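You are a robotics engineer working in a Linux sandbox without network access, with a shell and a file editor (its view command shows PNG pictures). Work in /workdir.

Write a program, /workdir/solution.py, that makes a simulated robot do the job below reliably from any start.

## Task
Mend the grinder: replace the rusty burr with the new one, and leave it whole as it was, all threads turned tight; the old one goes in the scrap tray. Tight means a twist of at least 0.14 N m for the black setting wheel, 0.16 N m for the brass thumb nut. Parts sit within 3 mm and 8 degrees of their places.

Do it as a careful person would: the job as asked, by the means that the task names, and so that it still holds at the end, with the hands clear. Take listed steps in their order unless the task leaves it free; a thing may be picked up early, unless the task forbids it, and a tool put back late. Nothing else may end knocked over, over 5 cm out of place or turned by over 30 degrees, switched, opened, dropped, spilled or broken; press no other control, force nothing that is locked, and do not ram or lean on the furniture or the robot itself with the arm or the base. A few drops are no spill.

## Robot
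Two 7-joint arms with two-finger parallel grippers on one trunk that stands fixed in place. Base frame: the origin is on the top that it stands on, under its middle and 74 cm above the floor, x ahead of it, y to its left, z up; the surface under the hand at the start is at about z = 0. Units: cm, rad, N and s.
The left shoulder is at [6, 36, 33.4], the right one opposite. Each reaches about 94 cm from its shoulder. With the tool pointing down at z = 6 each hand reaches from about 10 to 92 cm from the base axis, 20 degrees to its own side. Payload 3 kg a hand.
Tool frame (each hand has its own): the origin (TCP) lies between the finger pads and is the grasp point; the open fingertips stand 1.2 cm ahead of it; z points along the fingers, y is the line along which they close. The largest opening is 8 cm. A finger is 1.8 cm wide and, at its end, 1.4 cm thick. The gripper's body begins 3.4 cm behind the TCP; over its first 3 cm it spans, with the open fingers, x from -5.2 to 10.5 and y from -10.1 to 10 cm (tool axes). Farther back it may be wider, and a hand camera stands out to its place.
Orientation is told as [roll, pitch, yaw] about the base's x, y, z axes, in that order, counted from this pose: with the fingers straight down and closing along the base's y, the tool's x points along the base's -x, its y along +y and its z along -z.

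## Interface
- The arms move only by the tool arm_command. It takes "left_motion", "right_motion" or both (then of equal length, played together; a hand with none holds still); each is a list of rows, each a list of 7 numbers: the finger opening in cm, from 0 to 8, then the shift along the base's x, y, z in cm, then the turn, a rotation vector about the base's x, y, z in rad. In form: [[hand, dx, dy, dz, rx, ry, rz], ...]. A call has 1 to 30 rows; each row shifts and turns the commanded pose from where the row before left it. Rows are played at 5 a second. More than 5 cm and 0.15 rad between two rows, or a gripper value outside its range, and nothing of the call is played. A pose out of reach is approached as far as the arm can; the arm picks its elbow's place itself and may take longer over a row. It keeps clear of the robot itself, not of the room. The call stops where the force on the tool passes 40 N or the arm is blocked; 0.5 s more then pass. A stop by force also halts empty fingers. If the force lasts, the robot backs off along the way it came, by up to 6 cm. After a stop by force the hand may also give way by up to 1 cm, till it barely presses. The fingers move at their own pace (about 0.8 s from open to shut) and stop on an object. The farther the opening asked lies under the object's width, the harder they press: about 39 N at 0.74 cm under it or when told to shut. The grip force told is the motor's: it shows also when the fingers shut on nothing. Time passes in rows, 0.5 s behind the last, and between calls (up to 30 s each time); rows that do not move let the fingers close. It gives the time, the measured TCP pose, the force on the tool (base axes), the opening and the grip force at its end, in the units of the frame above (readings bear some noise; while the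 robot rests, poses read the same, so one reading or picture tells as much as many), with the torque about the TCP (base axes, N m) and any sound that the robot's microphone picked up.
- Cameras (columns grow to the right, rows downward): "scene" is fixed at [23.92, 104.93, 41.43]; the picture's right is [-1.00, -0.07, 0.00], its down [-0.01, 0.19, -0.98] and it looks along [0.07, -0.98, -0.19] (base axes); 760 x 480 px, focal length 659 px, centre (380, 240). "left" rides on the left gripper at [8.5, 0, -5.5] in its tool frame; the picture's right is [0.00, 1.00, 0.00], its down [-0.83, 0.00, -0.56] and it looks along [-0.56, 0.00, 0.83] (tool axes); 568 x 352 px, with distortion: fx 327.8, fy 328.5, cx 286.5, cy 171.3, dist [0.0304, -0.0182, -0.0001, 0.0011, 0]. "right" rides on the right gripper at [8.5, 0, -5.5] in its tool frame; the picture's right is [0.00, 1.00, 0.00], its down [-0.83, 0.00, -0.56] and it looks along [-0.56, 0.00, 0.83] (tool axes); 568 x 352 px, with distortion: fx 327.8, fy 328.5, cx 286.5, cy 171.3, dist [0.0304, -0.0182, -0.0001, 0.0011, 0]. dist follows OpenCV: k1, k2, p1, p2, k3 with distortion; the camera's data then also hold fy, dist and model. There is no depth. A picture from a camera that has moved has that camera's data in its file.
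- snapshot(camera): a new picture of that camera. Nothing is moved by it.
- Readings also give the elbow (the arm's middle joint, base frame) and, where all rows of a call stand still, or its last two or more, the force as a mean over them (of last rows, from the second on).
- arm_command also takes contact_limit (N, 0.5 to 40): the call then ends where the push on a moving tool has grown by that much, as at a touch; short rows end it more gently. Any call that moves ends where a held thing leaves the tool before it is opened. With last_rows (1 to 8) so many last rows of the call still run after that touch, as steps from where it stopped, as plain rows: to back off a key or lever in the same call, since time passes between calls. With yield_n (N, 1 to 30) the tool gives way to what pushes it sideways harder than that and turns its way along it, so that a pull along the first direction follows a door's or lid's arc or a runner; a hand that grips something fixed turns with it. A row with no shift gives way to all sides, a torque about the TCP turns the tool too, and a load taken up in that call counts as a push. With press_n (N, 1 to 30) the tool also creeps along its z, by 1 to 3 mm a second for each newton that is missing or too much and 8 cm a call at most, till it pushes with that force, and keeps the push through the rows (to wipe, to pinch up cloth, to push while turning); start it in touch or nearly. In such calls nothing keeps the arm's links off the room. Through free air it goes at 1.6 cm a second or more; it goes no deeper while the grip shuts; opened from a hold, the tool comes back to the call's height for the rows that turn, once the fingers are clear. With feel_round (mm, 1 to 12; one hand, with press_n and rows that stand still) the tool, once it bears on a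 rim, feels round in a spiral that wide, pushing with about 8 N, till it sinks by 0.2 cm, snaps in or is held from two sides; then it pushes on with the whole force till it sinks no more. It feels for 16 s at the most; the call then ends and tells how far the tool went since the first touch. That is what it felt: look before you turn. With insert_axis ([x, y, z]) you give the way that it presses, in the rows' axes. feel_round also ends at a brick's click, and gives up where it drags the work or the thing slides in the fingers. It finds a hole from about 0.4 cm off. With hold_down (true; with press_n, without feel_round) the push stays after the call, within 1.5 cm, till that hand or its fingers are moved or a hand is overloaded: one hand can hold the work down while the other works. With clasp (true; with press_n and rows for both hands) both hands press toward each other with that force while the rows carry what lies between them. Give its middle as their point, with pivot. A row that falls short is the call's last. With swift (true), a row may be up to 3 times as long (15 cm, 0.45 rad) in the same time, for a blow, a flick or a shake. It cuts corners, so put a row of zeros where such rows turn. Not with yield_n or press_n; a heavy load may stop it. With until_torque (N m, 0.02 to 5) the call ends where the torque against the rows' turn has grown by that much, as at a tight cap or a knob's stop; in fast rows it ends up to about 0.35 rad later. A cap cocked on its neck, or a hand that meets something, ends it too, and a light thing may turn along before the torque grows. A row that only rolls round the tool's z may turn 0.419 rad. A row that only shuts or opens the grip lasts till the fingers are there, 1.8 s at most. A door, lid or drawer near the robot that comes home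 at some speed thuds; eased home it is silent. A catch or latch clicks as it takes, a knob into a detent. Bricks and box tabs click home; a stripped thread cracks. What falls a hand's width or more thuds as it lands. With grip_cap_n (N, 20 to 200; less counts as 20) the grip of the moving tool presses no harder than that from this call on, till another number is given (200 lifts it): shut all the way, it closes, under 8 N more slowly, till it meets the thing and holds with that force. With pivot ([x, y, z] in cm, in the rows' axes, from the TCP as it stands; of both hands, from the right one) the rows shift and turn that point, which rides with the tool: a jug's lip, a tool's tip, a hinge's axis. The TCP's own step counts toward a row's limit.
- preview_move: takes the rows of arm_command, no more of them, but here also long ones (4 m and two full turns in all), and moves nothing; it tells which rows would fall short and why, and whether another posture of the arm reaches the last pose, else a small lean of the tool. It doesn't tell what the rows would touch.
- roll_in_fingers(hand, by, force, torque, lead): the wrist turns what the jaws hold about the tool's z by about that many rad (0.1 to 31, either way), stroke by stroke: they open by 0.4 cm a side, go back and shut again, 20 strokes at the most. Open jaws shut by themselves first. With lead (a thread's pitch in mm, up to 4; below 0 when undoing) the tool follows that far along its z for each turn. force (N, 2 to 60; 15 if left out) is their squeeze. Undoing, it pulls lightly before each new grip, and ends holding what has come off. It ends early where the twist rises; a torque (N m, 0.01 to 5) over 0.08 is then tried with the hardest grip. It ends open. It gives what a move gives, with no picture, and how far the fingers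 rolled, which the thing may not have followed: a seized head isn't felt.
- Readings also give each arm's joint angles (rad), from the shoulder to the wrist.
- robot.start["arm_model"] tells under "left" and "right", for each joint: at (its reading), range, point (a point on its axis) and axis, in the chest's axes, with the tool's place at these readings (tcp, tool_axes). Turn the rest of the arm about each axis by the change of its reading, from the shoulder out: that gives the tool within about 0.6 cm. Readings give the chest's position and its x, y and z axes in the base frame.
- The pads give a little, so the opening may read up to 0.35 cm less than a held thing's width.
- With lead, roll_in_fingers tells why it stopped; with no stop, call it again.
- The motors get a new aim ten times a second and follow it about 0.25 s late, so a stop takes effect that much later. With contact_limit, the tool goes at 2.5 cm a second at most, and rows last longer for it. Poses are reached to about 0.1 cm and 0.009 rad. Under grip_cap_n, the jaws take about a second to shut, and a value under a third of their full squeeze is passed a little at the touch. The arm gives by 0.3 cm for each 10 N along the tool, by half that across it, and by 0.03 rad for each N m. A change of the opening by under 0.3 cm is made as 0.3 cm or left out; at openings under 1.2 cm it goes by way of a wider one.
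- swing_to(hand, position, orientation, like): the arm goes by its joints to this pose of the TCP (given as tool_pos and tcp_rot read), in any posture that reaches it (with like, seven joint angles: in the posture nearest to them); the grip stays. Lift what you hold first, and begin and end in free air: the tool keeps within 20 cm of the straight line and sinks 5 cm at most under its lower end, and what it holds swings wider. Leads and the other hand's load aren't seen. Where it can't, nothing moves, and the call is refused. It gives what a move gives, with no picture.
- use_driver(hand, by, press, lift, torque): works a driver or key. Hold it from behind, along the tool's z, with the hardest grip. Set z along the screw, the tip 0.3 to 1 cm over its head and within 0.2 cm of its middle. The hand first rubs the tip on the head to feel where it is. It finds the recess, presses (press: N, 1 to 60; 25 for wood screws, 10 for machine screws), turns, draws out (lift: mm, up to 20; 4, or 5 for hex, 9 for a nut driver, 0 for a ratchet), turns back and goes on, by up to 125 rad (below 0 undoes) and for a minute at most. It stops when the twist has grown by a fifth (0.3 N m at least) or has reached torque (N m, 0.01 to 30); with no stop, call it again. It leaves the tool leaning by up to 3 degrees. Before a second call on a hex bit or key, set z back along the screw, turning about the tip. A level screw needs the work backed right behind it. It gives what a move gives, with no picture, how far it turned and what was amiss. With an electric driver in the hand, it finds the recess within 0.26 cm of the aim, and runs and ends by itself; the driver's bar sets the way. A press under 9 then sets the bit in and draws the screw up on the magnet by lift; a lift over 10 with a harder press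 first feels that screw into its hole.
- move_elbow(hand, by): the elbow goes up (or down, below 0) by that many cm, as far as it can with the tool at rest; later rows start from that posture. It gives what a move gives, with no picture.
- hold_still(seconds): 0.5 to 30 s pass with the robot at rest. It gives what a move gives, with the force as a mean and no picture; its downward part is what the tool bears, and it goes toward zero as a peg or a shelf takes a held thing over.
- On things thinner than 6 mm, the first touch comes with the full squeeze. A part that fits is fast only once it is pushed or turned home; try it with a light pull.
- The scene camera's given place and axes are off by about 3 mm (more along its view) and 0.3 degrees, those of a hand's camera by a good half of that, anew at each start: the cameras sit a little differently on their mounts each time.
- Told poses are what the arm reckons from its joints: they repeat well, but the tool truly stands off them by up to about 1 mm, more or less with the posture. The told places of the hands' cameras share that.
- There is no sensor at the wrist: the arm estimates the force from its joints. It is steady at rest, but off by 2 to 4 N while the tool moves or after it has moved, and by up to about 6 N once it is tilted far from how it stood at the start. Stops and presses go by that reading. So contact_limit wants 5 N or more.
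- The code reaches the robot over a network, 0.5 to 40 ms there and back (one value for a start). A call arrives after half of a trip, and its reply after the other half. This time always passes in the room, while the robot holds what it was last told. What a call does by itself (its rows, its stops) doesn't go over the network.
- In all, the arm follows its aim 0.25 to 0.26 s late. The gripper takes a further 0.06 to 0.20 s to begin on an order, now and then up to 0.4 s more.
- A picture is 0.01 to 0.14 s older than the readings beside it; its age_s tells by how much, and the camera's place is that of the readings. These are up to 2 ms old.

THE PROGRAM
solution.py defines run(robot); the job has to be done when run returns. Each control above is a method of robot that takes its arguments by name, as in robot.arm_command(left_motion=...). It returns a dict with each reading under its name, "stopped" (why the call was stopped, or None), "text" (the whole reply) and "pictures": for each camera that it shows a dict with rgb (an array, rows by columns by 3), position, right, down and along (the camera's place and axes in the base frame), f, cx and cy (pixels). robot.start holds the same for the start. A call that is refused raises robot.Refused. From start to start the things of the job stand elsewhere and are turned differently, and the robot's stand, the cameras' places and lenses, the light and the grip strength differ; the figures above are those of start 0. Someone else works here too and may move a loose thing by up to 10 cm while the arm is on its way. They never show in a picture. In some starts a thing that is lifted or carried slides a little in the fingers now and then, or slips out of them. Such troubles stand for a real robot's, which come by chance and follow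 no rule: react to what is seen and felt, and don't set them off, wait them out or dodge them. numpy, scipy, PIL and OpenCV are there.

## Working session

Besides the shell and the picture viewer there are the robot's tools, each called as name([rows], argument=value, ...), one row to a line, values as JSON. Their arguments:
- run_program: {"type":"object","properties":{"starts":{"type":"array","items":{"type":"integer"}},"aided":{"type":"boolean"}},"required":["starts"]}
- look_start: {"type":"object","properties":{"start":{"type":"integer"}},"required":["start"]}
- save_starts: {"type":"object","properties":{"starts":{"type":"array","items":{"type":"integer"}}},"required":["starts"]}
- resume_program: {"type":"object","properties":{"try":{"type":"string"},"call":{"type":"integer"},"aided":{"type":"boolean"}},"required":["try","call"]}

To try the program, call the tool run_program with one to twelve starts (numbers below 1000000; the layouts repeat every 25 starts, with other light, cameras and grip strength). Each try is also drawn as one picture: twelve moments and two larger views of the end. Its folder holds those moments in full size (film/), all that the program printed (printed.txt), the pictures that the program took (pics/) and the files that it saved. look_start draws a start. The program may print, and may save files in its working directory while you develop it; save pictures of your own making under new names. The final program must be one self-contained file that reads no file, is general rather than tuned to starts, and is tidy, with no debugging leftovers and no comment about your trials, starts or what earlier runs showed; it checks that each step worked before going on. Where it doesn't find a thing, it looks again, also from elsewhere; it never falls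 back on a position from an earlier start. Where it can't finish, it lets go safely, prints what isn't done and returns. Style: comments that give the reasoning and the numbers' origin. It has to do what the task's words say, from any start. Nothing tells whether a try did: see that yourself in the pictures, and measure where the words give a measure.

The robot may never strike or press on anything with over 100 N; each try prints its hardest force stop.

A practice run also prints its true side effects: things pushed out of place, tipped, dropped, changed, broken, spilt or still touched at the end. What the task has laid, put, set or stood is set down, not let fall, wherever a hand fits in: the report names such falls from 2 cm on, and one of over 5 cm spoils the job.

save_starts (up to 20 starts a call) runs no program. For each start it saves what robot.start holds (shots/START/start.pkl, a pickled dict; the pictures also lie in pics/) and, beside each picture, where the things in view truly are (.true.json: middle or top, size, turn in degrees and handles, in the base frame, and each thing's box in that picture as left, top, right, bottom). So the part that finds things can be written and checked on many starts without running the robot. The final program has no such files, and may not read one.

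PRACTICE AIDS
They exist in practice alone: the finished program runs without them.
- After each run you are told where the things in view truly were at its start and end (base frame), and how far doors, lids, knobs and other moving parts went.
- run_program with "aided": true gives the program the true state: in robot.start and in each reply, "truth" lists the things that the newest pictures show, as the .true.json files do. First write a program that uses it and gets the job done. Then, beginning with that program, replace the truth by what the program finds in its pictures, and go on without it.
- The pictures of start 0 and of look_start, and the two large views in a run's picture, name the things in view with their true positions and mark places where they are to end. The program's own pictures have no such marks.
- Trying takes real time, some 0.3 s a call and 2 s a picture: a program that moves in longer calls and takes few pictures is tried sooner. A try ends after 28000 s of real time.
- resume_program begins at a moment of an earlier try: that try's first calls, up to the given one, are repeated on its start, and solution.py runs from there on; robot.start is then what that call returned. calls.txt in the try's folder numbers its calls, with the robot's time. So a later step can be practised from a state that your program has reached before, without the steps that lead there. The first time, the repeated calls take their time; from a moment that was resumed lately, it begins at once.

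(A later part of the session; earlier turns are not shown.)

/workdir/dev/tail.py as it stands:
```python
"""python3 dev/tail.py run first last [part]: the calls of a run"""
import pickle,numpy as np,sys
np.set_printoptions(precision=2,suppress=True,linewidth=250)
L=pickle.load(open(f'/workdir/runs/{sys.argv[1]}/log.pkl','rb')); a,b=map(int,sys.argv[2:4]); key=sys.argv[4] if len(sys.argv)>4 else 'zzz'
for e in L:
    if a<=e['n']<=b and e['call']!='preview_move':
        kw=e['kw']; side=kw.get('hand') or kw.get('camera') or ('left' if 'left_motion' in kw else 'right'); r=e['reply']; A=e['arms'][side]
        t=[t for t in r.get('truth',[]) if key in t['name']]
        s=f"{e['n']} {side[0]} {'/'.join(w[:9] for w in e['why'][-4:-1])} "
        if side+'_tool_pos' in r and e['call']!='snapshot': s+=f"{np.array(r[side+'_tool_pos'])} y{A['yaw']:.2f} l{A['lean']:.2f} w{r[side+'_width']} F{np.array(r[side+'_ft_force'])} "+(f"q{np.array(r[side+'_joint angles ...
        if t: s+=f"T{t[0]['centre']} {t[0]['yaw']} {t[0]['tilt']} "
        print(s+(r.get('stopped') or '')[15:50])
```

run_program(starts=[132,133,83,73], aided=true)

```text
start 132: the program ran to its end; ended at 877 s after 690 calls; force stops 0; side effects: none; picture: runs/039_start132/film.png
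truly, at the start (base frame, cm): grinder body middle [17.4, 15.7, 8.3], turned -103.0 degrees; new burr middle [28.5, 29.0, 1.9], turned -52.0 degrees; brass hopper middle [17.4, 15.7, 10.0], turned -103.0 degrees; crank middle [16.6, 12.1, 16.3], turned -103.0 degrees; black setting wheel middle [17.4, 15.7, 13.7], turned -103.0 degrees; brass thumb nut middle [17.4, 15.7, 16.4], turned -103.0 degrees; coffee maker brew button middle [76.0, 12.5, 37.2], slid to -0.0 (shut 0.0, open 0.3); coffee maker lid middle [79.0, 22.1, 39.9], turned to -0.0 degrees (shut 0.0, open 85.0); mild coffee capsule middle [75.6, 40.4, 18.8], turned 179.0 degrees; mild coffee capsule middle [75.7, 44.2, 18.8], turned 179.0 degrees; coffee maker water tank middle [79.0, 5.2, 27.7], turned 180.0 degrees; dark coffee capsule middle [79.5, 40.5, 18.8], turned 180.0 degrees; dark coffee capsule middle [79.5, 44.2, 18.8], turned 179.0 degrees; capsule tray middle [79.0, 42.0, 18.3], turned 180.0 degrees; capsule coffee maker socket switch middle [85.4, -10.2, 30.9], turned to 9.0 degrees (shut -9.0, open 9.0); spice grinder leaflet middle [54.8, 8.1, 13.3], turned -87.0 degrees
truly, at the end (base frame, cm): grinder body middle [17.4, 15.7, 8.3], turned -103.0 degrees; new burr middle [17.4, 15.7, 9.0], turned -51.0 degrees; brass hopper middle [17.4, 15.7, 10.0], turned -103.0 degrees; crank middle [16.5, 12.1, 16.3], turned -105.0 degrees; black setting wheel middle [17.4, 15.7, 13.7], turned 90.0 degrees; brass thumb nut middle [17.4, 15.7, 16.4], turned -127.0 degrees; rusty burr middle [31.6, -19.2, 1.7], turned -60.0 degrees; scrap top [32.0, -19.0, 0.4], turned -90.0 degrees; spares board middle [28.9, 31.4, 0.5], turned -86.0 degrees
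truly, parts that move: coffee maker brew button slides from 0 (shut) to 3 (open) mm: -0 at the start, -0 to -0 on the way, -0 at the end; coffee maker lid turns from 0 (shut) to 85 (open) degrees: -0 at the start, -0 to -0 on the way, -0 at the end; capsule coffee maker socket switch turns from -9 (shut) to 9 (open) degrees: 9 at the start, 9 to 9 on the way, 9 at the end
DONE cpu 81

start 133: the program ran to its end; ended at 657 s after 411 calls; force stops 0; side effects: none; picture: runs/039_start133/film.png
truly, at the start (base frame, cm): grinder body middle [21.8, -12.5, 8.3], turned -96.0 degrees; new burr middle [12.2, 6.3, 1.9], turned -78.0 degrees; brass hopper middle [21.8, -12.5, 10.0], turned -96.0 degrees; crank middle [21.4, -16.1, 16.3], turned -96.0 degrees; black setting wheel middle [21.8, -12.5, 13.7], turned -96.0 degrees; brass thumb nut middle [21.8, -12.5, 16.4], turned -96.0 degrees; scrap top [52.8, -33.7, 0.4], turned -43.0 degrees; coffee maker brew button middle [59.0, 20.2, 37.2], slid to -0.0 (shut 0.0, open 0.3); coffee maker lid middle [54.3, 29.1, 39.9], turned to -0.0 degrees (shut 0.0, open 85.0); coffee maker power button middle [63.3, 24.4, 37.2], slid to -0.0 (shut 0.0, open 0.3); spice grinder leaflet middle [47.4, 0.8, 13.3], turned -48.0 degrees; coffee maker water tank middle [66.3, 17.1, 27.7], turned -135.0 degrees; capsule coffee maker middle [59.4, 24.0, 28.5], turned -135.0 degrees; scrap tray middle [52.8, -33.7, 1.1], turned -43.0 degrees
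truly, at the end (base frame, cm): grinder body middle [21.8, -12.5, 8.3], turned -96.0 degrees; new burr middle [21.9, -12.4, 9.0], turned -76.0 degrees; brass hopper middle [-7.6, -11.5, 2.9], turned -9.0 degrees; crank middle [29.0, -30.5, 1.9], turned -105.0 degrees; black setting wheel middle [33.0, -22.0, 0.6], turned 155.0 degrees; brass thumb nut middle [38.0, -18.1, 0.9], turned 40.0 degrees; rusty burr middle [52.7, -33.8, 1.7], turned -72.0 degrees; scrap top [52.8, -33.7, 0.4], turned -43.0 degrees; scrap tray middle [52.8, -33.7, 1.1], turned -43.0 degrees
truly, parts that move: coffee maker brew button slides from 0 (shut) to 3 (open) mm: -0 at the start, -0 to -0 on the way, -0 at the end; coffee maker lid turns from 0 (shut) to 85 (open) degrees: -0 at the start, -0 to -0 on the way, -0 at the end; coffee maker power button slides from 0 (shut) to 3 (open) mm: -0 at the start, -0 to -0 on the way, -0 at the end
STOPPED put on the hopper: the hopper is nowhere to be seen

start 83: the program ran to its end; ended at 772 s after 560 calls; force stops 0; side effects: none; picture: runs/039_start83/film.png
truly, at the start (base frame, cm): grinder body middle [21.8, -12.5, 8.3], turned -96.0 degrees; new burr middle [12.2, 6.3, 1.9], turned -78.0 degrees; brass hopper middle [21.8, -12.5, 10.0], turned -96.0 degrees; crank middle [21.4, -16.1, 16.3], turned -96.0 degrees; black setting wheel middle [21.8, -12.5, 13.7], turned -96.0 degrees; brass thumb nut middle [21.8, -12.5, 16.4], turned -96.0 degrees; scrap top [52.8, -33.7, 0.4], turned -43.0 degrees; coffee maker brew button middle [59.0, 20.1, 37.2], slid to -0.0 (shut 0.0, open 0.3); spice grinder leaflet middle [47.4, 0.8, 13.3], turned -48.0 degrees; coffee maker water tank middle [66.3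, 17.1, 27.7], turned -135.0 degrees; coffee maker power button middle [63.3, 24.4, 37.2], slid to -0.0 (shut 0.0, open 0.3); capsule coffee maker middle [59.4, 24.0, 28.5], turned -135.0 degrees; coffee maker lid middle [54.3, 29.1, 39.9], turned to -0.0 degrees (shut 0.0, open 85.0); capsule coffee maker cord middle [78.0, 12.9, 18.9]
truly, at the end (base frame, cm): grinder body middle [21.8, -12.5, 8.3], turned -97.0 degrees; new burr middle [21.9, -12.4, 9.0], turned -78.0 degrees; brass hopper middle [21.9, -12.5, 10.0], turned -97.0 degrees; crank middle [21.3, -16.1, 16.3], turned -98.0 degrees; black setting wheel middle [21.8, -12.5, 13.7], turned 78.0 degrees; brass thumb nut middle [21.8, -12.5, 16.4], turned 38.0 degrees; rusty burr middle [52.2, -33.7, 1.7], turned -74.0 degrees; scrap top [52.8, -33.7, 0.4], turned -43.0 degrees; spice grinder leaflet middle [47.4, 0.8, 13.3], turned -48.0 degrees; spares board middle [13.4, 4.9, 0.5], turned -55.0 degrees
truly, parts that move: coffee maker brew button slides from 0 (shut) to 3 (open) mm: -0 at the start, -0 to -0 on the way, -0 at the end; coffee maker power button slides from 0 (shut) to 3 (open) mm: -0 at the start, -0 to -0 on the way, -0 at the end; coffee maker lid turns from 0 (shut) to 85 (open) degrees: -0 at the start, -0 to -0 on the way, -0 at the end
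DONE cpu 76

start 73: the program ran to its end; ended at 699 s after 521 calls; force stops 0; side effects: none; picture: runs/039_start73/film.png
truly, at the start (base frame, cm): grinder body middle [19.4, -9.3, 8.3], turned -28.0 degrees; new burr middle [13.4, 4.2, 1.9], turned -71.0 degrees; brass hopper middle [19.4, -9.3, 10.0], turned -28.0 degrees; crank middle [22.7, -11.0, 16.3], turned -28.0 degrees; black setting wheel middle [19.4, -9.3, 13.7], turned -28.0 degrees; brass thumb nut middle [19.4, -9.3, 16.4], turned -28.0 degrees; scrap top [52.9, -27.0, 0.4], turned -51.0 degrees; coffee maker brew button middle [59.0, 27.2, 37.2], slid to -0.0 (shut 0.0, open 0.3); coffee maker water tank middle [66.3, 24.2, 27.7], turned -135.0 degrees; spice grinder leaflet middle [52.6, 3.1, 13.3], turned -37.0 degrees; coffee maker lid middle [54.4, 36.2, 39.9], turned to -0.0 degrees (shut 0.0, open 85.0); capsule coffee maker middle [59.4, 31.1, 28.5], turned -135.0 degrees; capsule coffee maker socket switch middle [81.7, 17.8, 30.9], turned to 9.0 degrees (shut -9.0, open 9.0); capsule coffee maker plug middle [83.0, 20.2, 27.5], turned -135.0 degrees; capsule coffee maker cord middle [78.0, 20.0, 18.9]; scrap tray middle [52.9, -27.0, 1.1], turned -51.0 degrees
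truly, at the end (base frame, cm): grinder body middle [19.4, -9.3, 8.3], turned -28.0 degrees; new burr middle [19.4, -9.3, 9.0], turned -102.0 degrees; brass hopper middle [19.4, -9.2, 10.0], turned -29.0 degrees; crank middle [22.6, -11.0, 16.3], turned -29.0 degrees; black setting wheel middle [19.4, -9.3, 13.7], turned -138.0 degrees; brass thumb nut middle [19.4, -9.3, 16.4], turned -127.0 degrees; rusty burr middle [53.4, -27.1, 1.7], turned 166.0 degrees; scrap top [52.9, -27.0, 0.4], turned -51.0 degrees; spares board middle [12.3, 6.7, 0.5], turned -63.0 degrees; spice grinder leaflet middle [52.6, 3.1, 13.3], turned -37.0 degrees
truly, parts that move: coffee maker brew button slides from 0 (shut) to 3 (open) mm: -0 at the start, -0 to -0 on the way, -0 at the end; coffee maker lid turns from 0 (shut) to 85 (open) degrees: -0 at the start, -0 to -0 on the way, -0 at the end; capsule coffee maker socket switch turns from -9 (shut) to 9 (open) degrees: 9 at the start, 9 to 9 on the way, 9 at the end
DONE cpu 69
```

```bash
cd /workdir && for n in 132 133 83 73; do echo "== $n"; cut -c1-200 runs/039_start$n/diag.txt | grep -v " ok t=" | tail -22; done; ls runs/039_start133/pics | tail -40 | tr '\n' ' '
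```

```text
== 132
[361] The setting wheel is tight, at 0.35 N m.
[369] Trying again: the crank has moved.
   low 374 see crank 0.16
[374] Trying again: the crank is not where it was.
   recognise 389 crank q 0.91 views 2 at [21.6 -4.7  1.7] tilt 2 yaw 135; true [22.3, -5.5, 1.9] 2 135.0 edges 0.68
   stop 417 put on the crank stopped in row 2 (right hand): it sank and bears again, or is held from two sides; the com
[512] The thumb nut is tight, at 0.41 N m.
[598] The thumb nut is tight, at 0.30 N m.
[679] The thumb nut is tight, at 0.45 N m.
[690] DONE cpu 81
== 133
   call 283 put on the hopper heard thud
   stop 283 put on the hopper stopped in row 3 (left hand): the held thing left the tool; the commanded pose is now the 
[283] Trying again: the hopper slipped out of the fingers.
   preview 326 put on the hopper (row 17: the arm would meet the other arm; short by 3.7 cm and 0.105 r
   preview 327 put on the hopper (row 17: the arm would meet the other arm; short by 2.1 cm and 0.105 r
   preview 328 put on the hopper (row 18: the arm would meet the other arm; short by 1.8 cm and 0.052 r
   preview 329 put on the hopper (row 18: the arm would meet the other arm; short by 3.8 cm and 0.0 rad
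   preview 330 put on the hopper (row 22: the arm would meet the other arm; short by 1.8 cm and 0.035 r
   preview 331 put on the hopper (row 21: the arm would meet the other arm; short by 1.5 cm and 0.035 r
   preview 332 put on the hopper (row 18: the arm would meet the other arm; short by 2.8 cm and 0.105 r
   preview 333 put on the hopper (row 19: the arm would meet the other arm; short by 2.2 cm and 0.052 r
   preview 334 put on the hopper (row 16: the arm would meet the other arm; short by 1.2 cm and 0.052 r
   preview 335 put on the hopper (row 16: the arm would meet the other arm; short by 1.2 cm and 0.052 r
   preview 336 put on the hopper (row 17: the arm would meet the other arm; short by 1.2 cm and 0.052 r
[411] STOPPED put on the hopper: the hopper is nowhere to be seen
== 83
   stop 278 put on the hopper stopped in row 2 (left hand): the held thing left the tool; the commanded pose is now the 
[281] Trying again: the hopper slipped out of the fingers.
   recognise 297 hopper q 0.87 views 2 at [  9.6 -18.    3.5] tilt 0 yaw 21; true [9.6, -18.0, 2.9] 0 -159.0 edges 0.62
   call 344 put on the setting wheel tight heard thud
   stop 344 put on the setting wheel tight stopped in row 4 (left hand): the held thing left the tool; the commanded pose is now the 
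[344] Trying again: the setting wheel slipped out of the fingers.
   recognise 358 setting wheel q 0.94 views 2 at [ 39.1 -24.1   0.6] tilt 0 yaw -1; true [39.0, -24.2, 0.6] 0 79.0 edges 0.70
[430] The setting wheel is tight, at 0.29 N m.
   stop 460 put on the crank stopped in row 2 (left hand): it sank and bears again, or is held from two sides; the comm
   stop 490 put on the thumb nut tight stopped in row 2 (left hand): it sank and bears again, or is held from two sides; the comm
[550] The thumb nut is tight, at 0.33 N m.
[560] DONE cpu 76
== 73
   low 247 see hopper 0.18
[247] Trying again: the hopper has moved.
   low 253 see hopper 0.16
[253] Trying again: the hopper is not where it was.
   recognise 268 hopper q 0.83 views 2 at [ 20.4 -21.5   3.5] tilt 0 yaw -142; true [20.4, -21.5, 2.9] 0 -48.0 edges 0.58
   stop 296 put on the hopper stopped in row 2 (left hand): it sank and bears again, or is held from two sides; the comm
[372] The setting wheel is tight, at 0.31 N m.
[511] The thumb nut is tight, at 0.25 N m.
[521] DONE cpu 69
343_left.json 343_left.png 346_left.json 346_left.png 352_left.json 352_left.png 356_left.json 356_left.png 361_left.json 361_left.png 365_left.json 365_left.png 379_left.json 379_left.png 403_right.json 403_right.png 406_right.json 406_right.png 409_right.json 409_right.png 412_right.json 412_right.png 415_right.json 415_right.png 419_right.json 419_right.png 424_right.json 424_right.png 429_right.json 429_right.png 433_right.json 433_right.png 439_right.json 439_right.png 443_right.json 443_right.png 448_right.json 448_right.png 452_right.json 452_right.png 
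```

View /workdir/runs/039_start133/film.png

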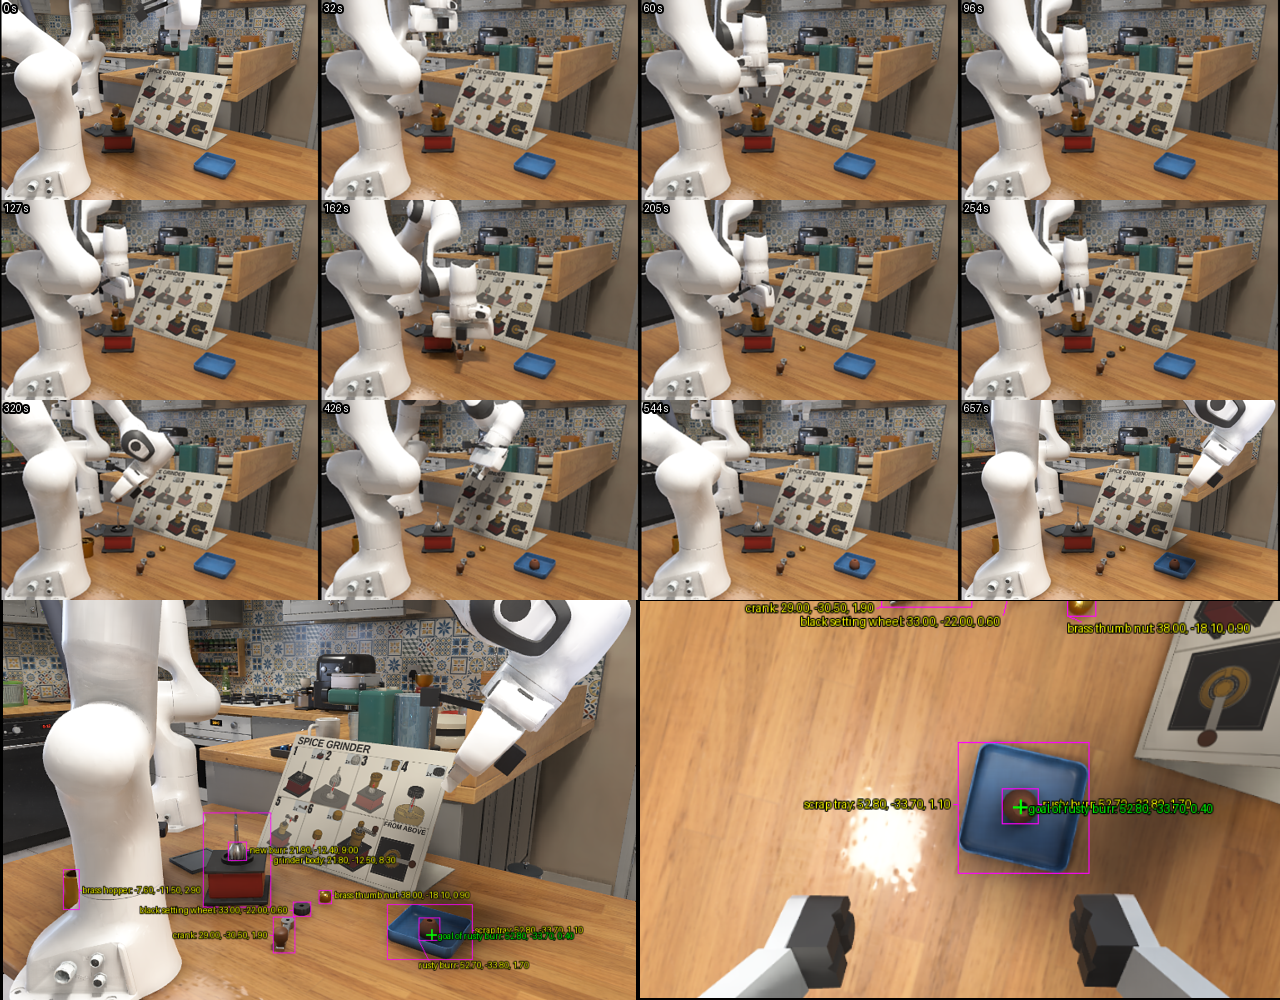

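```bash
cd /workdir && python3 dev/tail.py 039_start133 180 300 2>&1 | cut -c1-190 | awk 'NR<=32 || NR>=88' | head -90; cat dev/src/cz_table.py
```

```text
180 l set_down/move/play [ 10.03 -17.94   6.49] y-2.09 l0.00 w5.83 F[-1.3 -0.2 -2.8] 13 (left hand): the force on the to
181 l set_down/release/open [ 10.03 -17.94   6.49] y-2.09 l0.00 w6.84 F[-1.4  0.3 -0.1] 
182 l shift/move/play [ 10.01 -17.85  12.47] y-2.09 l0.00 w6.84 F[ 0.1  0.7 -0.6] 
183 l bring/set_down/see 
185 l swing/travel/play [ 10.06 -17.89  48.03] y-2.09 l0.00 w6.84 F[-1.   1.3 -0.8] 
186 l swing/travel/play [35.05 28.64 47.98] y-0.25 l0.00 w6.84 F[-1.6  0.7  0.4] 
188 l swing/travel/play [-3.23 64.53 47.98] y1.89 l0.00 w6.84 F[-0.3  1.4  0.1] 
189 l rest/swing/travel [-3.22 64.54 47.98] y1.89 l0.00 w6.84 F[-0.1  1.  -1.3] 
190 l bring/use/rest [-12.65  93.02  48.  ] y1.89 l0.00 w6.84 F[-0.5  0.9 -0.6] 
192 r swing/travel/play [-27.76 -85.67  48.02] y-2.17 l0.01 w8.0 F[-0.2 -0.2  2. ] 
193 r swing/travel/play [-10.89 -60.73  47.99] y-2.17 l0.00 w8.0 F[-1.5 -1.5  1.4] 
195 r swing/travel/play [ 35.07 -28.51  48.08] y0.25 l0.00 w8.0 F[ 0.8 -2.3  0.1] 
196 r use/swing/travel [ 35.06 -28.52  48.  ] y0.25 l0.00 w8.0 F[1.3 0.1 0.4] 
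197 r take/reach_for/open [ 35.05 -28.52  48.  ] y0.25 l0.00 w5.0 F[1.3 0.1 0.5] 
199 r travel_to/travel/play [ 21.86 -12.46  48.05] y-0.38 l0.77 w5.0 F[-0.2 -0.2  0.3] 
200 r reach_for/travel_to/travel [ 21.9  -12.48  48.04] y-0.38 l0.77 w5.0 F[0.8 0.  0.9] 
201 r travel_to/travel/play [ 21.87 -12.43  20.85] y-0.38 l0.77 w5.0 F[-0.2 -2.4  1. ] 
203 r take/reach_for/see 
204 r reach_for/move/play [ 21.76 -12.37  20.82] y-0.38 l0.77 w5.0 F[-1.  -2.8  1.9] 
205 r reach_for/move/play [ 21.8  -12.41   9.45] y-0.38 l0.77 w5.0 F[ 0.1 -0.3  0.7] 
206 r take/reach_for/see 
207 r settle/move/play [ 21.79 -12.42   9.47] y-0.38 l0.77 w5.0 F[ 0.2 -0.3  0.7] 
208 r shift/move/play [ 21.79 -12.42   9.47] y-0.38 l0.77 w5.0 F[ 0.1 -0.3  0.6] 
209 r shift/move/play [ 21.79 -12.42   9.47] y-0.38 l0.77 w5.0 F[ 0.2 -0.3  0.6] 
210 r bring/take/grip [ 21.8  -12.41   9.46] y-0.38 l0.77 w3.34 F[-0.2 -0.2  1.1] 
211 r draw_off/move/play [ 21.78 -12.43  20.32] y-0.38 l0.77 w3.34 F[ 0.3 -2.7 -2.8] 
213 r travel_to/travel/play [ 52.46 -33.71  20.32] y0.05 l0.55 w3.34 F[-0.2 -0.5 -3.6] 
214 r travel_to/travel/play [ 52.44 -33.65   7.42] y0.05 l0.55 w3.34 F[ 0.8  0.  -0.8] 
216 r bring/set_down/see 
217 r set_down/move/play [ 52.46 -33.73   4.45] y0.05 l0.55 w3.34 F[-0.2 -2.3 -0.9] 
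218 r set_down/move/play [ 52.46 -33.7    2.32] y0.05 l0.55 w3.34 F[-0.1 -1.9 -0.9] 14 (right hand): the force on the t
219 r set_down/release/open [ 52.46 -33.7    2.32] y0.05 l0.55 w4.35 F[-0.1 -2.   0.2] 
287 l <genexpr>/travel/play [ 12.4 -17.   28.8] y-1.69 l-0.00 w4.01 F[-0.9  1.5 -0.3] 
288 l <genexpr>/travel/play [ 16.13 -18.06  28.74] y-0.26 l0.59 w4.01 F[-2.4  0.6  0. ] 
289 l overviews/look_at/<genexpr> 
291 l <genexpr>/travel/play [ 16.12 -16.03  28.68] y0.26 l0.59 w4.01 F[-1.7  1.7 -1.8] 
292 l overviews/look_at/<genexpr> 
294 l <genexpr>/travel/play [ 36.2  -16.05  28.67] y0.26 l0.59 w4.01 F[-2.1  1.1 -1.1] 
295 l overviews/look_at/<genexpr> 
297 l <genexpr>/travel/play [30.27 -1.89 28.72] y0.26 l0.59 w4.01 F[-3.4  1.7 -0.5] 
298 l overviews/look_at/<genexpr> 
300 l <genexpr>/travel/play [16.2   3.94 28.7 ] y0.26 l0.59 w4.01 F[-1.1  1.9  0. ] 
class Table:
    """Where the table top is free, on a grid of 1 cm.  All else counts as a wall."""

    CORNER = np.array([-14.0, -70.0])
    SIZE = (98, 141)
    LOW_WALL = 28.0  # within the table's outline: a little over the leaflet that stands there
    HIGH_WALL = 42.0  # beyond it: the tallest thing on the counter

    def __init__(self, views):
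        self.cells = np.dstack([*(np.indices(self.SIZE) + self.CORNER[:, None, None]), np.zeros(self.SIZE)])
        self.views = views
        bare = np.any([sample(self.bare(view), view.project(self.cells)) > 0.5 for view in views], axis=0)
        # The counter is of wood too, but its side parts it from the top on which the robot stands.
        self.top = self.main_patch(ndimage.binary_opening(bare, np.ones((3, 3))), 45)
        self.wall_in([], [])

    @staticmethod
    def bare(view):
        """The wood in a picture, with the lamps' glare on it."""
        wood = view.colours['wood'] > 0
        holes, count = ndimage.label(ndimage.binary_fill_holes(wood) & ~wood)
        shade = ndimage.mean(view.colours['dark'] + view.colours['blue'], holes, np.arange(count + 1))
        return (wood | ((holes > 0) & (shade[holes] < 0.1))).astype(np.float32)

    def wall_in(self, things, posts):
        """Leave as wall only what neither the things, which may move, nor the robot's posts account for."""
        strange, covered = np.zeros((2, *self.SIZE), bool)
        for view in self.views:
            pixels = view.project(self.cells)
            shown, behind = sample(view.clear, pixels) > 0.5, sample(view.cover(things, 6), pixels) > 0
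            strange |= shown & ~behind
            covered |= shown & behind
        free = self.top | (covered & ~strange)
        for post in posts:
            free |= np.linalg.norm(self.cells[..., :2] - post[:2], axis=2) < 17
        free |= ~ndimage.binary_opening(~free, np.ones((3, 3)))
        self.gaps = ndimage.distance_transform_edt(free)
        within = cv2.fillConvexPoly(np.zeros(self.SIZE), cv2.convexHull(np.argwhere(self.top)[:, ::-1].astype(np.int32)), 1)
        self.heights = np.where(free, 0, np.where(within, self.LOW_WALL, self.HIGH_WALL))
        self.lean_leaflet()
        roof = (self.cells + self.heights[..., None] * UP)[::4, ::4][~free[::4, ::4]]
        faces = [self.cells[(self.heights >= z) & ndimage.binary_dilation(self.heights < z)][::2] + z * UP
                 for z in np.arange(3.5, self.HIGH_WALL + 1, 3.5)]
        self.walls = np.vstack([roof, *faces])

    def lean_leaflet(self):
        """The leaflet leans back from a straight foot 42 cm long, which leaves room for a hand.

        Of its 30 degrees 20 are counted, as the higher links of the arm are only roughly known.
        """
        leaflet = self.main_patch(self.heights == self.LOW_WALL, 60)
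        if leaflet.any():
            depths = self.cells[leaflet] @ np.array([heading(angle) for angle in np.linspace(-1.3, 1.3, 261)]).T
            depths -= depths.min(0)
            depth = depths[:, np.argmax((depths < 2.5).sum(0))]
            if (depth < 2.5).sum() > 2 * 35:  # else its foot does not show, and it stays a sheer wall
                self.heights[leaflet] = np.minimum(3.5 + depth / np.tan(np.radians(20)), self.LOW_WALL)

    def main_patch(self, mask, reach):
        """The patch of a mask that has the most cells within that reach of the robot."""
        patches, _ = ndimage.label(mask)
        near = patches[mask & (np.linalg.norm(self.cells, axis=2) < reach)]
        return mask & (patches == np.argmax(np.bincount(near, minlength=1)))

    def places(self, step=1):
        """The places on the top, and those that things on it may hide."""
        return self.cells[::step, ::step][ndimage.distance_transform_edt(~self.top)[::step, ::step] < 9]

    def hides(self, eye, points):
        """Whether a wall stands between an eye and each point."""
        rays = points + np.linspace(0.05, 0.95, 10)[:, None, None] * (eye - points)
        return (ndimage.map_coordinates(self.heights, (rays[..., :2] - self.CORNER).T, order=0) > rays[..., 2].T).any(1)

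    def gap(self, points):
        return ndimage.map_coordinates(self.gaps, (points[:, :2] - self.CORNER).T, order=1)
```

```bash
cd /workdir && python3 dev/tail.py 039_start133 164 183 2>&1 | cut -c1-190; echo ...; python3 dev/tail.py 039_start133 268 290 2>&1 | cut -c1-190; echo; python3 dev/tail.py 039_start133 290 411 2>&1 | grep -B1 "look_at" | grep play | cut -c1-100; ls runs/039_start133/pics/*.png | sed 's/.*\///' | tr '\n' ' '
```

```text
164 l travel_to/travel/play [ 21.82 -12.37  20.81] y0.07 l0.00 w7.68 F[-0.5  1.1 -0.5] 
166 l take/reach_for/see 
167 l reach_for/move/play [ 21.85 -12.47  20.82] y0.06 l0.00 w7.68 F[-0.6  1.5 -1.2] 
168 l reach_for/move/play [ 21.9  -12.48  13.59] y0.06 l0.00 w7.68 F[-1.5  1.   0.6] 
169 l take/reach_for/see 
170 l settle/move/play [ 21.92 -12.39  13.63] y0.06 l0.00 w7.68 F[-1.3  0.   0.6] 
171 l shift/move/play [ 21.89 -12.54  13.6 ] y0.06 l0.00 w7.68 F[-1.1  0.4  0.8] 
172 l shift/move/play [ 21.84 -12.45  13.61] y0.06 l0.00 w7.68 F[-0.9  0.  -0.3] 
173 l bring/take/grip [ 21.85 -12.45  13.6 ] y0.06 l0.00 w5.83 F[-1.   0.1 -0.3] 
174 l draw_off/move/play [ 21.85 -12.47  25.08] y0.06 l0.00 w5.83 F[-1.2  1.1 -5.4] 
176 l travel_to/travel/play [ 10.04 -17.9   25.1 ] y-2.09 l0.00 w5.83 F[ 0.   1.8 -3.8] 
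177 l travel_to/travel/play [ 10.06 -17.88  11.53] y-2.09 l0.00 w5.83 F[-1.   0.8 -3.3] 
179 l set_down/move/play [ 10.04 -17.98   8.47] y-2.09 l0.00 w5.83 F[-1.5  1.8 -2.5] 
180 l set_down/move/play [ 10.03 -17.94   6.49] y-2.09 l0.00 w5.83 F[-1.3 -0.2 -2.8] 13 (left hand): the force on the to
181 l set_down/release/open [ 10.03 -17.94   6.49] y-2.09 l0.00 w6.84 F[-1.4  0.3 -0.1] 
182 l shift/move/play [ 10.01 -17.85  12.47] y-2.09 l0.00 w6.84 F[ 0.1  0.7 -0.6] 
183 l bring/set_down/see 
...
268 l travel_to/travel/play [ 10.12 -17.85  47.97] y-2.08 l0.00 w7.73 F[-1.1  1.3 -0.4] 
269 l travel_to/travel/play [ 10.13 -17.86  12.53] y-2.08 l0.00 w7.73 F[-2.1  1.  -1.4] 
271 l take/reach_for/see 
272 l reach_for/move/play [ 10.15 -17.85  12.53] y-2.08 l0.00 w7.73 F[-1.4  0.4 -1.5] 
273 l reach_for/move/play [ 10.15 -17.84   6.51] y-2.08 l0.00 w7.73 F[-1.5  1.1 -0.9] 
274 l take/reach_for/see 
275 l settle/move/play [ 10.16 -17.74   6.47] y-2.08 l0.00 w7.73 F[-2.3  1.  -1.3] 
276 l shift/move/play [ 10.16 -17.85   6.56] y-2.08 l0.00 w7.73 F[-2.1  0.8 -1.5] 
277 l shift/move/play [ 10.15 -17.83   6.48] y-2.08 l0.00 w7.73 F[-1.2  1.1 -1.1] 
278 l bring/take/grip [ 10.1  -17.82   6.46] y-2.08 l0.00 w5.85 F[-0.9  1.6 -1.6] 
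279 l shift/move/play [ 10.09 -17.79   9.43] y-2.08 l0.00 w5.85 F[-1.   1.6 -4. ] 
280 l put_on_sh/travel_to/travel [ 10.07 -17.82   9.45] y-2.08 l0.00 w5.85 F[-1.3  2.1 -4.1] 
282 l travel_to/travel/play [ 10.13 -17.76  25.08] y-2.08 l0.00 w5.85 F[-0.7  0.9 -4.7] 
283 l travel_to/travel/play [ 12.39 -17.05  25.04] y0.07 l-0.00 w0.86 F[-1.1  1.1 -0.1] 3 (left hand): the held thing left 
284 l recover/withdraw/open [ 12.39 -17.05  25.03] y-1.69 l-0.00 w4.01 F[-1.2  1.2  0. ] 
285 l withdraw/move/play [ 12.39 -17.05  25.03] y-1.69 l-0.00 w4.01 F[-1.1  1.2 -0.1] 
287 l <genexpr>/travel/play [ 12.4 -17.   28.8] y-1.69 l-0.00 w4.01 F[-0.9  1.5 -0.3] 
288 l <genexpr>/travel/play [ 16.13 -18.06  28.74] y-0.26 l0.59 w4.01 F[-2.4  0.6  0. ] 
289 l overviews/look_at/<genexpr> 

291 l <genexpr>/travel/play [ 16.12 -16.03  28.68] y0.26 l0.59 w4.01 F[-1.7  1.7 -1.8] 
294 l <genexpr>/travel/play [ 36.2  -16.05  28.67] y0.26 l0.59 w4.01 F[-2.1  1.1 -1.1] 
297 l <genexpr>/travel/play [30.27 -1.89 28.72] y0.26 l0.59 w4.01 F[-3.4  1.7 -0.5] 
300 l <genexpr>/travel/play [16.2   3.94 28.7 ] y0.26 l0.59 w4.01 F[-1.1  1.9  0. ] 
304 l <genexpr>/travel/play [10.06  0.21 26.26] y0.26 l0.89 w4.01 F[-3.4  1.4 -0.5] 
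307 l <genexpr>/travel/play [  8.86 -25.07  26.25] y0.52 l0.89 w4.01 F[-1.3  4.  -0.4] 
312 l <genexpr>/travel/play [ 24.16 -33.95  26.39] y0.26 l0.89 w4.01 F[-3.3  1.3 -0.6] 
316 l <genexpr>/travel/play [ 30.29 -30.2   28.66] y0.26 l0.59 w4.01 F[-1.7  1.8 -0.4] 
320 l <genexpr>/travel/play [28.82 18.05 28.62] y0.26 l0.29 w4.01 F[-1.6  0.4 -1. ] 
324 l <genexpr>/travel/play [15.81 22.94 28.73] y-0.52 l0.59 w4.01 F[-2.6  0.9 -0.3] 
338 l <genexpr>/travel/play [ 44.87 -37.1   28.68] y-3.40 l0.59 w4.01 F[-1.8  1.1 -2. ] 
358 r <genexpr>/travel/play [ 13.36 -13.28  47.96] y1.31 l0.59 w5.26 F[ 1.3  0.6 -2.2] 
360 r <genexpr>/travel/play [ 13.43 -13.34  28.71] y1.31 l0.59 w5.26 F[0.3 0.4 0.1] 
363 r <genexpr>/travel/play [ 16.18 -16.08  28.72] y0.26 l0.59 w5.26 F[ 1.1  0.3 -0.3] 
366 r <genexpr>/travel/play [ 36.14 -15.98  28.72] y0.26 l0.59 w5.26 F[ 2.  -0.5 -0.4] 
369 r <genexpr>/travel/play [30.33 -1.94 28.73] y0.26 l0.59 w5.26 F[0.7 0.4 1.2] 
372 r <genexpr>/travel/play [16.14  3.97 28.76] y0.26 l0.59 w5.26 F[ 0.8  0.  -1.4] 
376 r <genexpr>/travel/play [10.1   0.24 26.25] y0.26 l0.89 w5.26 F[-0.1 -2.1  1.8] 
379 r <genexpr>/travel/play [  4.39 -20.51  26.23] y1.05 l0.89 w5.26 F[ 0.   1.  -0.2] 
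385 r <genexpr>/travel/play [ 23.04 -43.09  26.28] y-0.52 l0.89 w5.26 F[-0.9 -1.8  3.1] 
389 r <genexpr>/travel/play [ 29.97 -33.16  28.74] y-0.52 l0.59 w5.26 F[ 0.2 -1.   3.5] 
394 r <genexpr>/travel/play [28.7  19.32 28.64] y0.00 l0.29 w5.26 F[-0.8 -0.6  0.7] 
398 r <genexpr>/travel/play [15.82 22.96 28.71] y-0.52 l0.59 w5.26 F[ 1.2 -1.6  0. ] 
403 r <genexpr>/travel/play [ 36.78 -55.46  28.77] y-0.52 l0.59 w5.26 F[0.2 0.3 1.9] 
406 r <genexpr>/travel/play [ 52.21 -40.    28.72] y-0.52 l0.59 w5.26 F[-0.2 -1.9  0.1] 
000_left.png 000_right.png 000_scene.png 006_left.png 007_right.png 010_left.png 011_right.png 025_left.png 029_left.png 034_left.png 038_left.png 041_left.png 048_left.png 051_left.png 108_left.png 115_left.png 119_left.png 133_left.png 140_left.png 144_left.png 188_left.png 194_left.png 197_left.png 213_left.png 235_right.png 238_right.png 249_right.png 254_right.png 264_right.png 267_right.png 277_right.png 281_right.png 307_left.png 311_left.png 326_left.png 329_left.png 333_left.png 336_left.png 339_left.png 343_left.png 346_left.png 352_left.png 356_left.png 361_left.png 365_left.png 379_left.png 403_right.png 406_right.png 409_right.png 412_right.png 415_right.png 419_right.png 424_right.png 429_right.png 433_right.png 439_right.png 443_right.png 448_right.png 452_right.png 
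```

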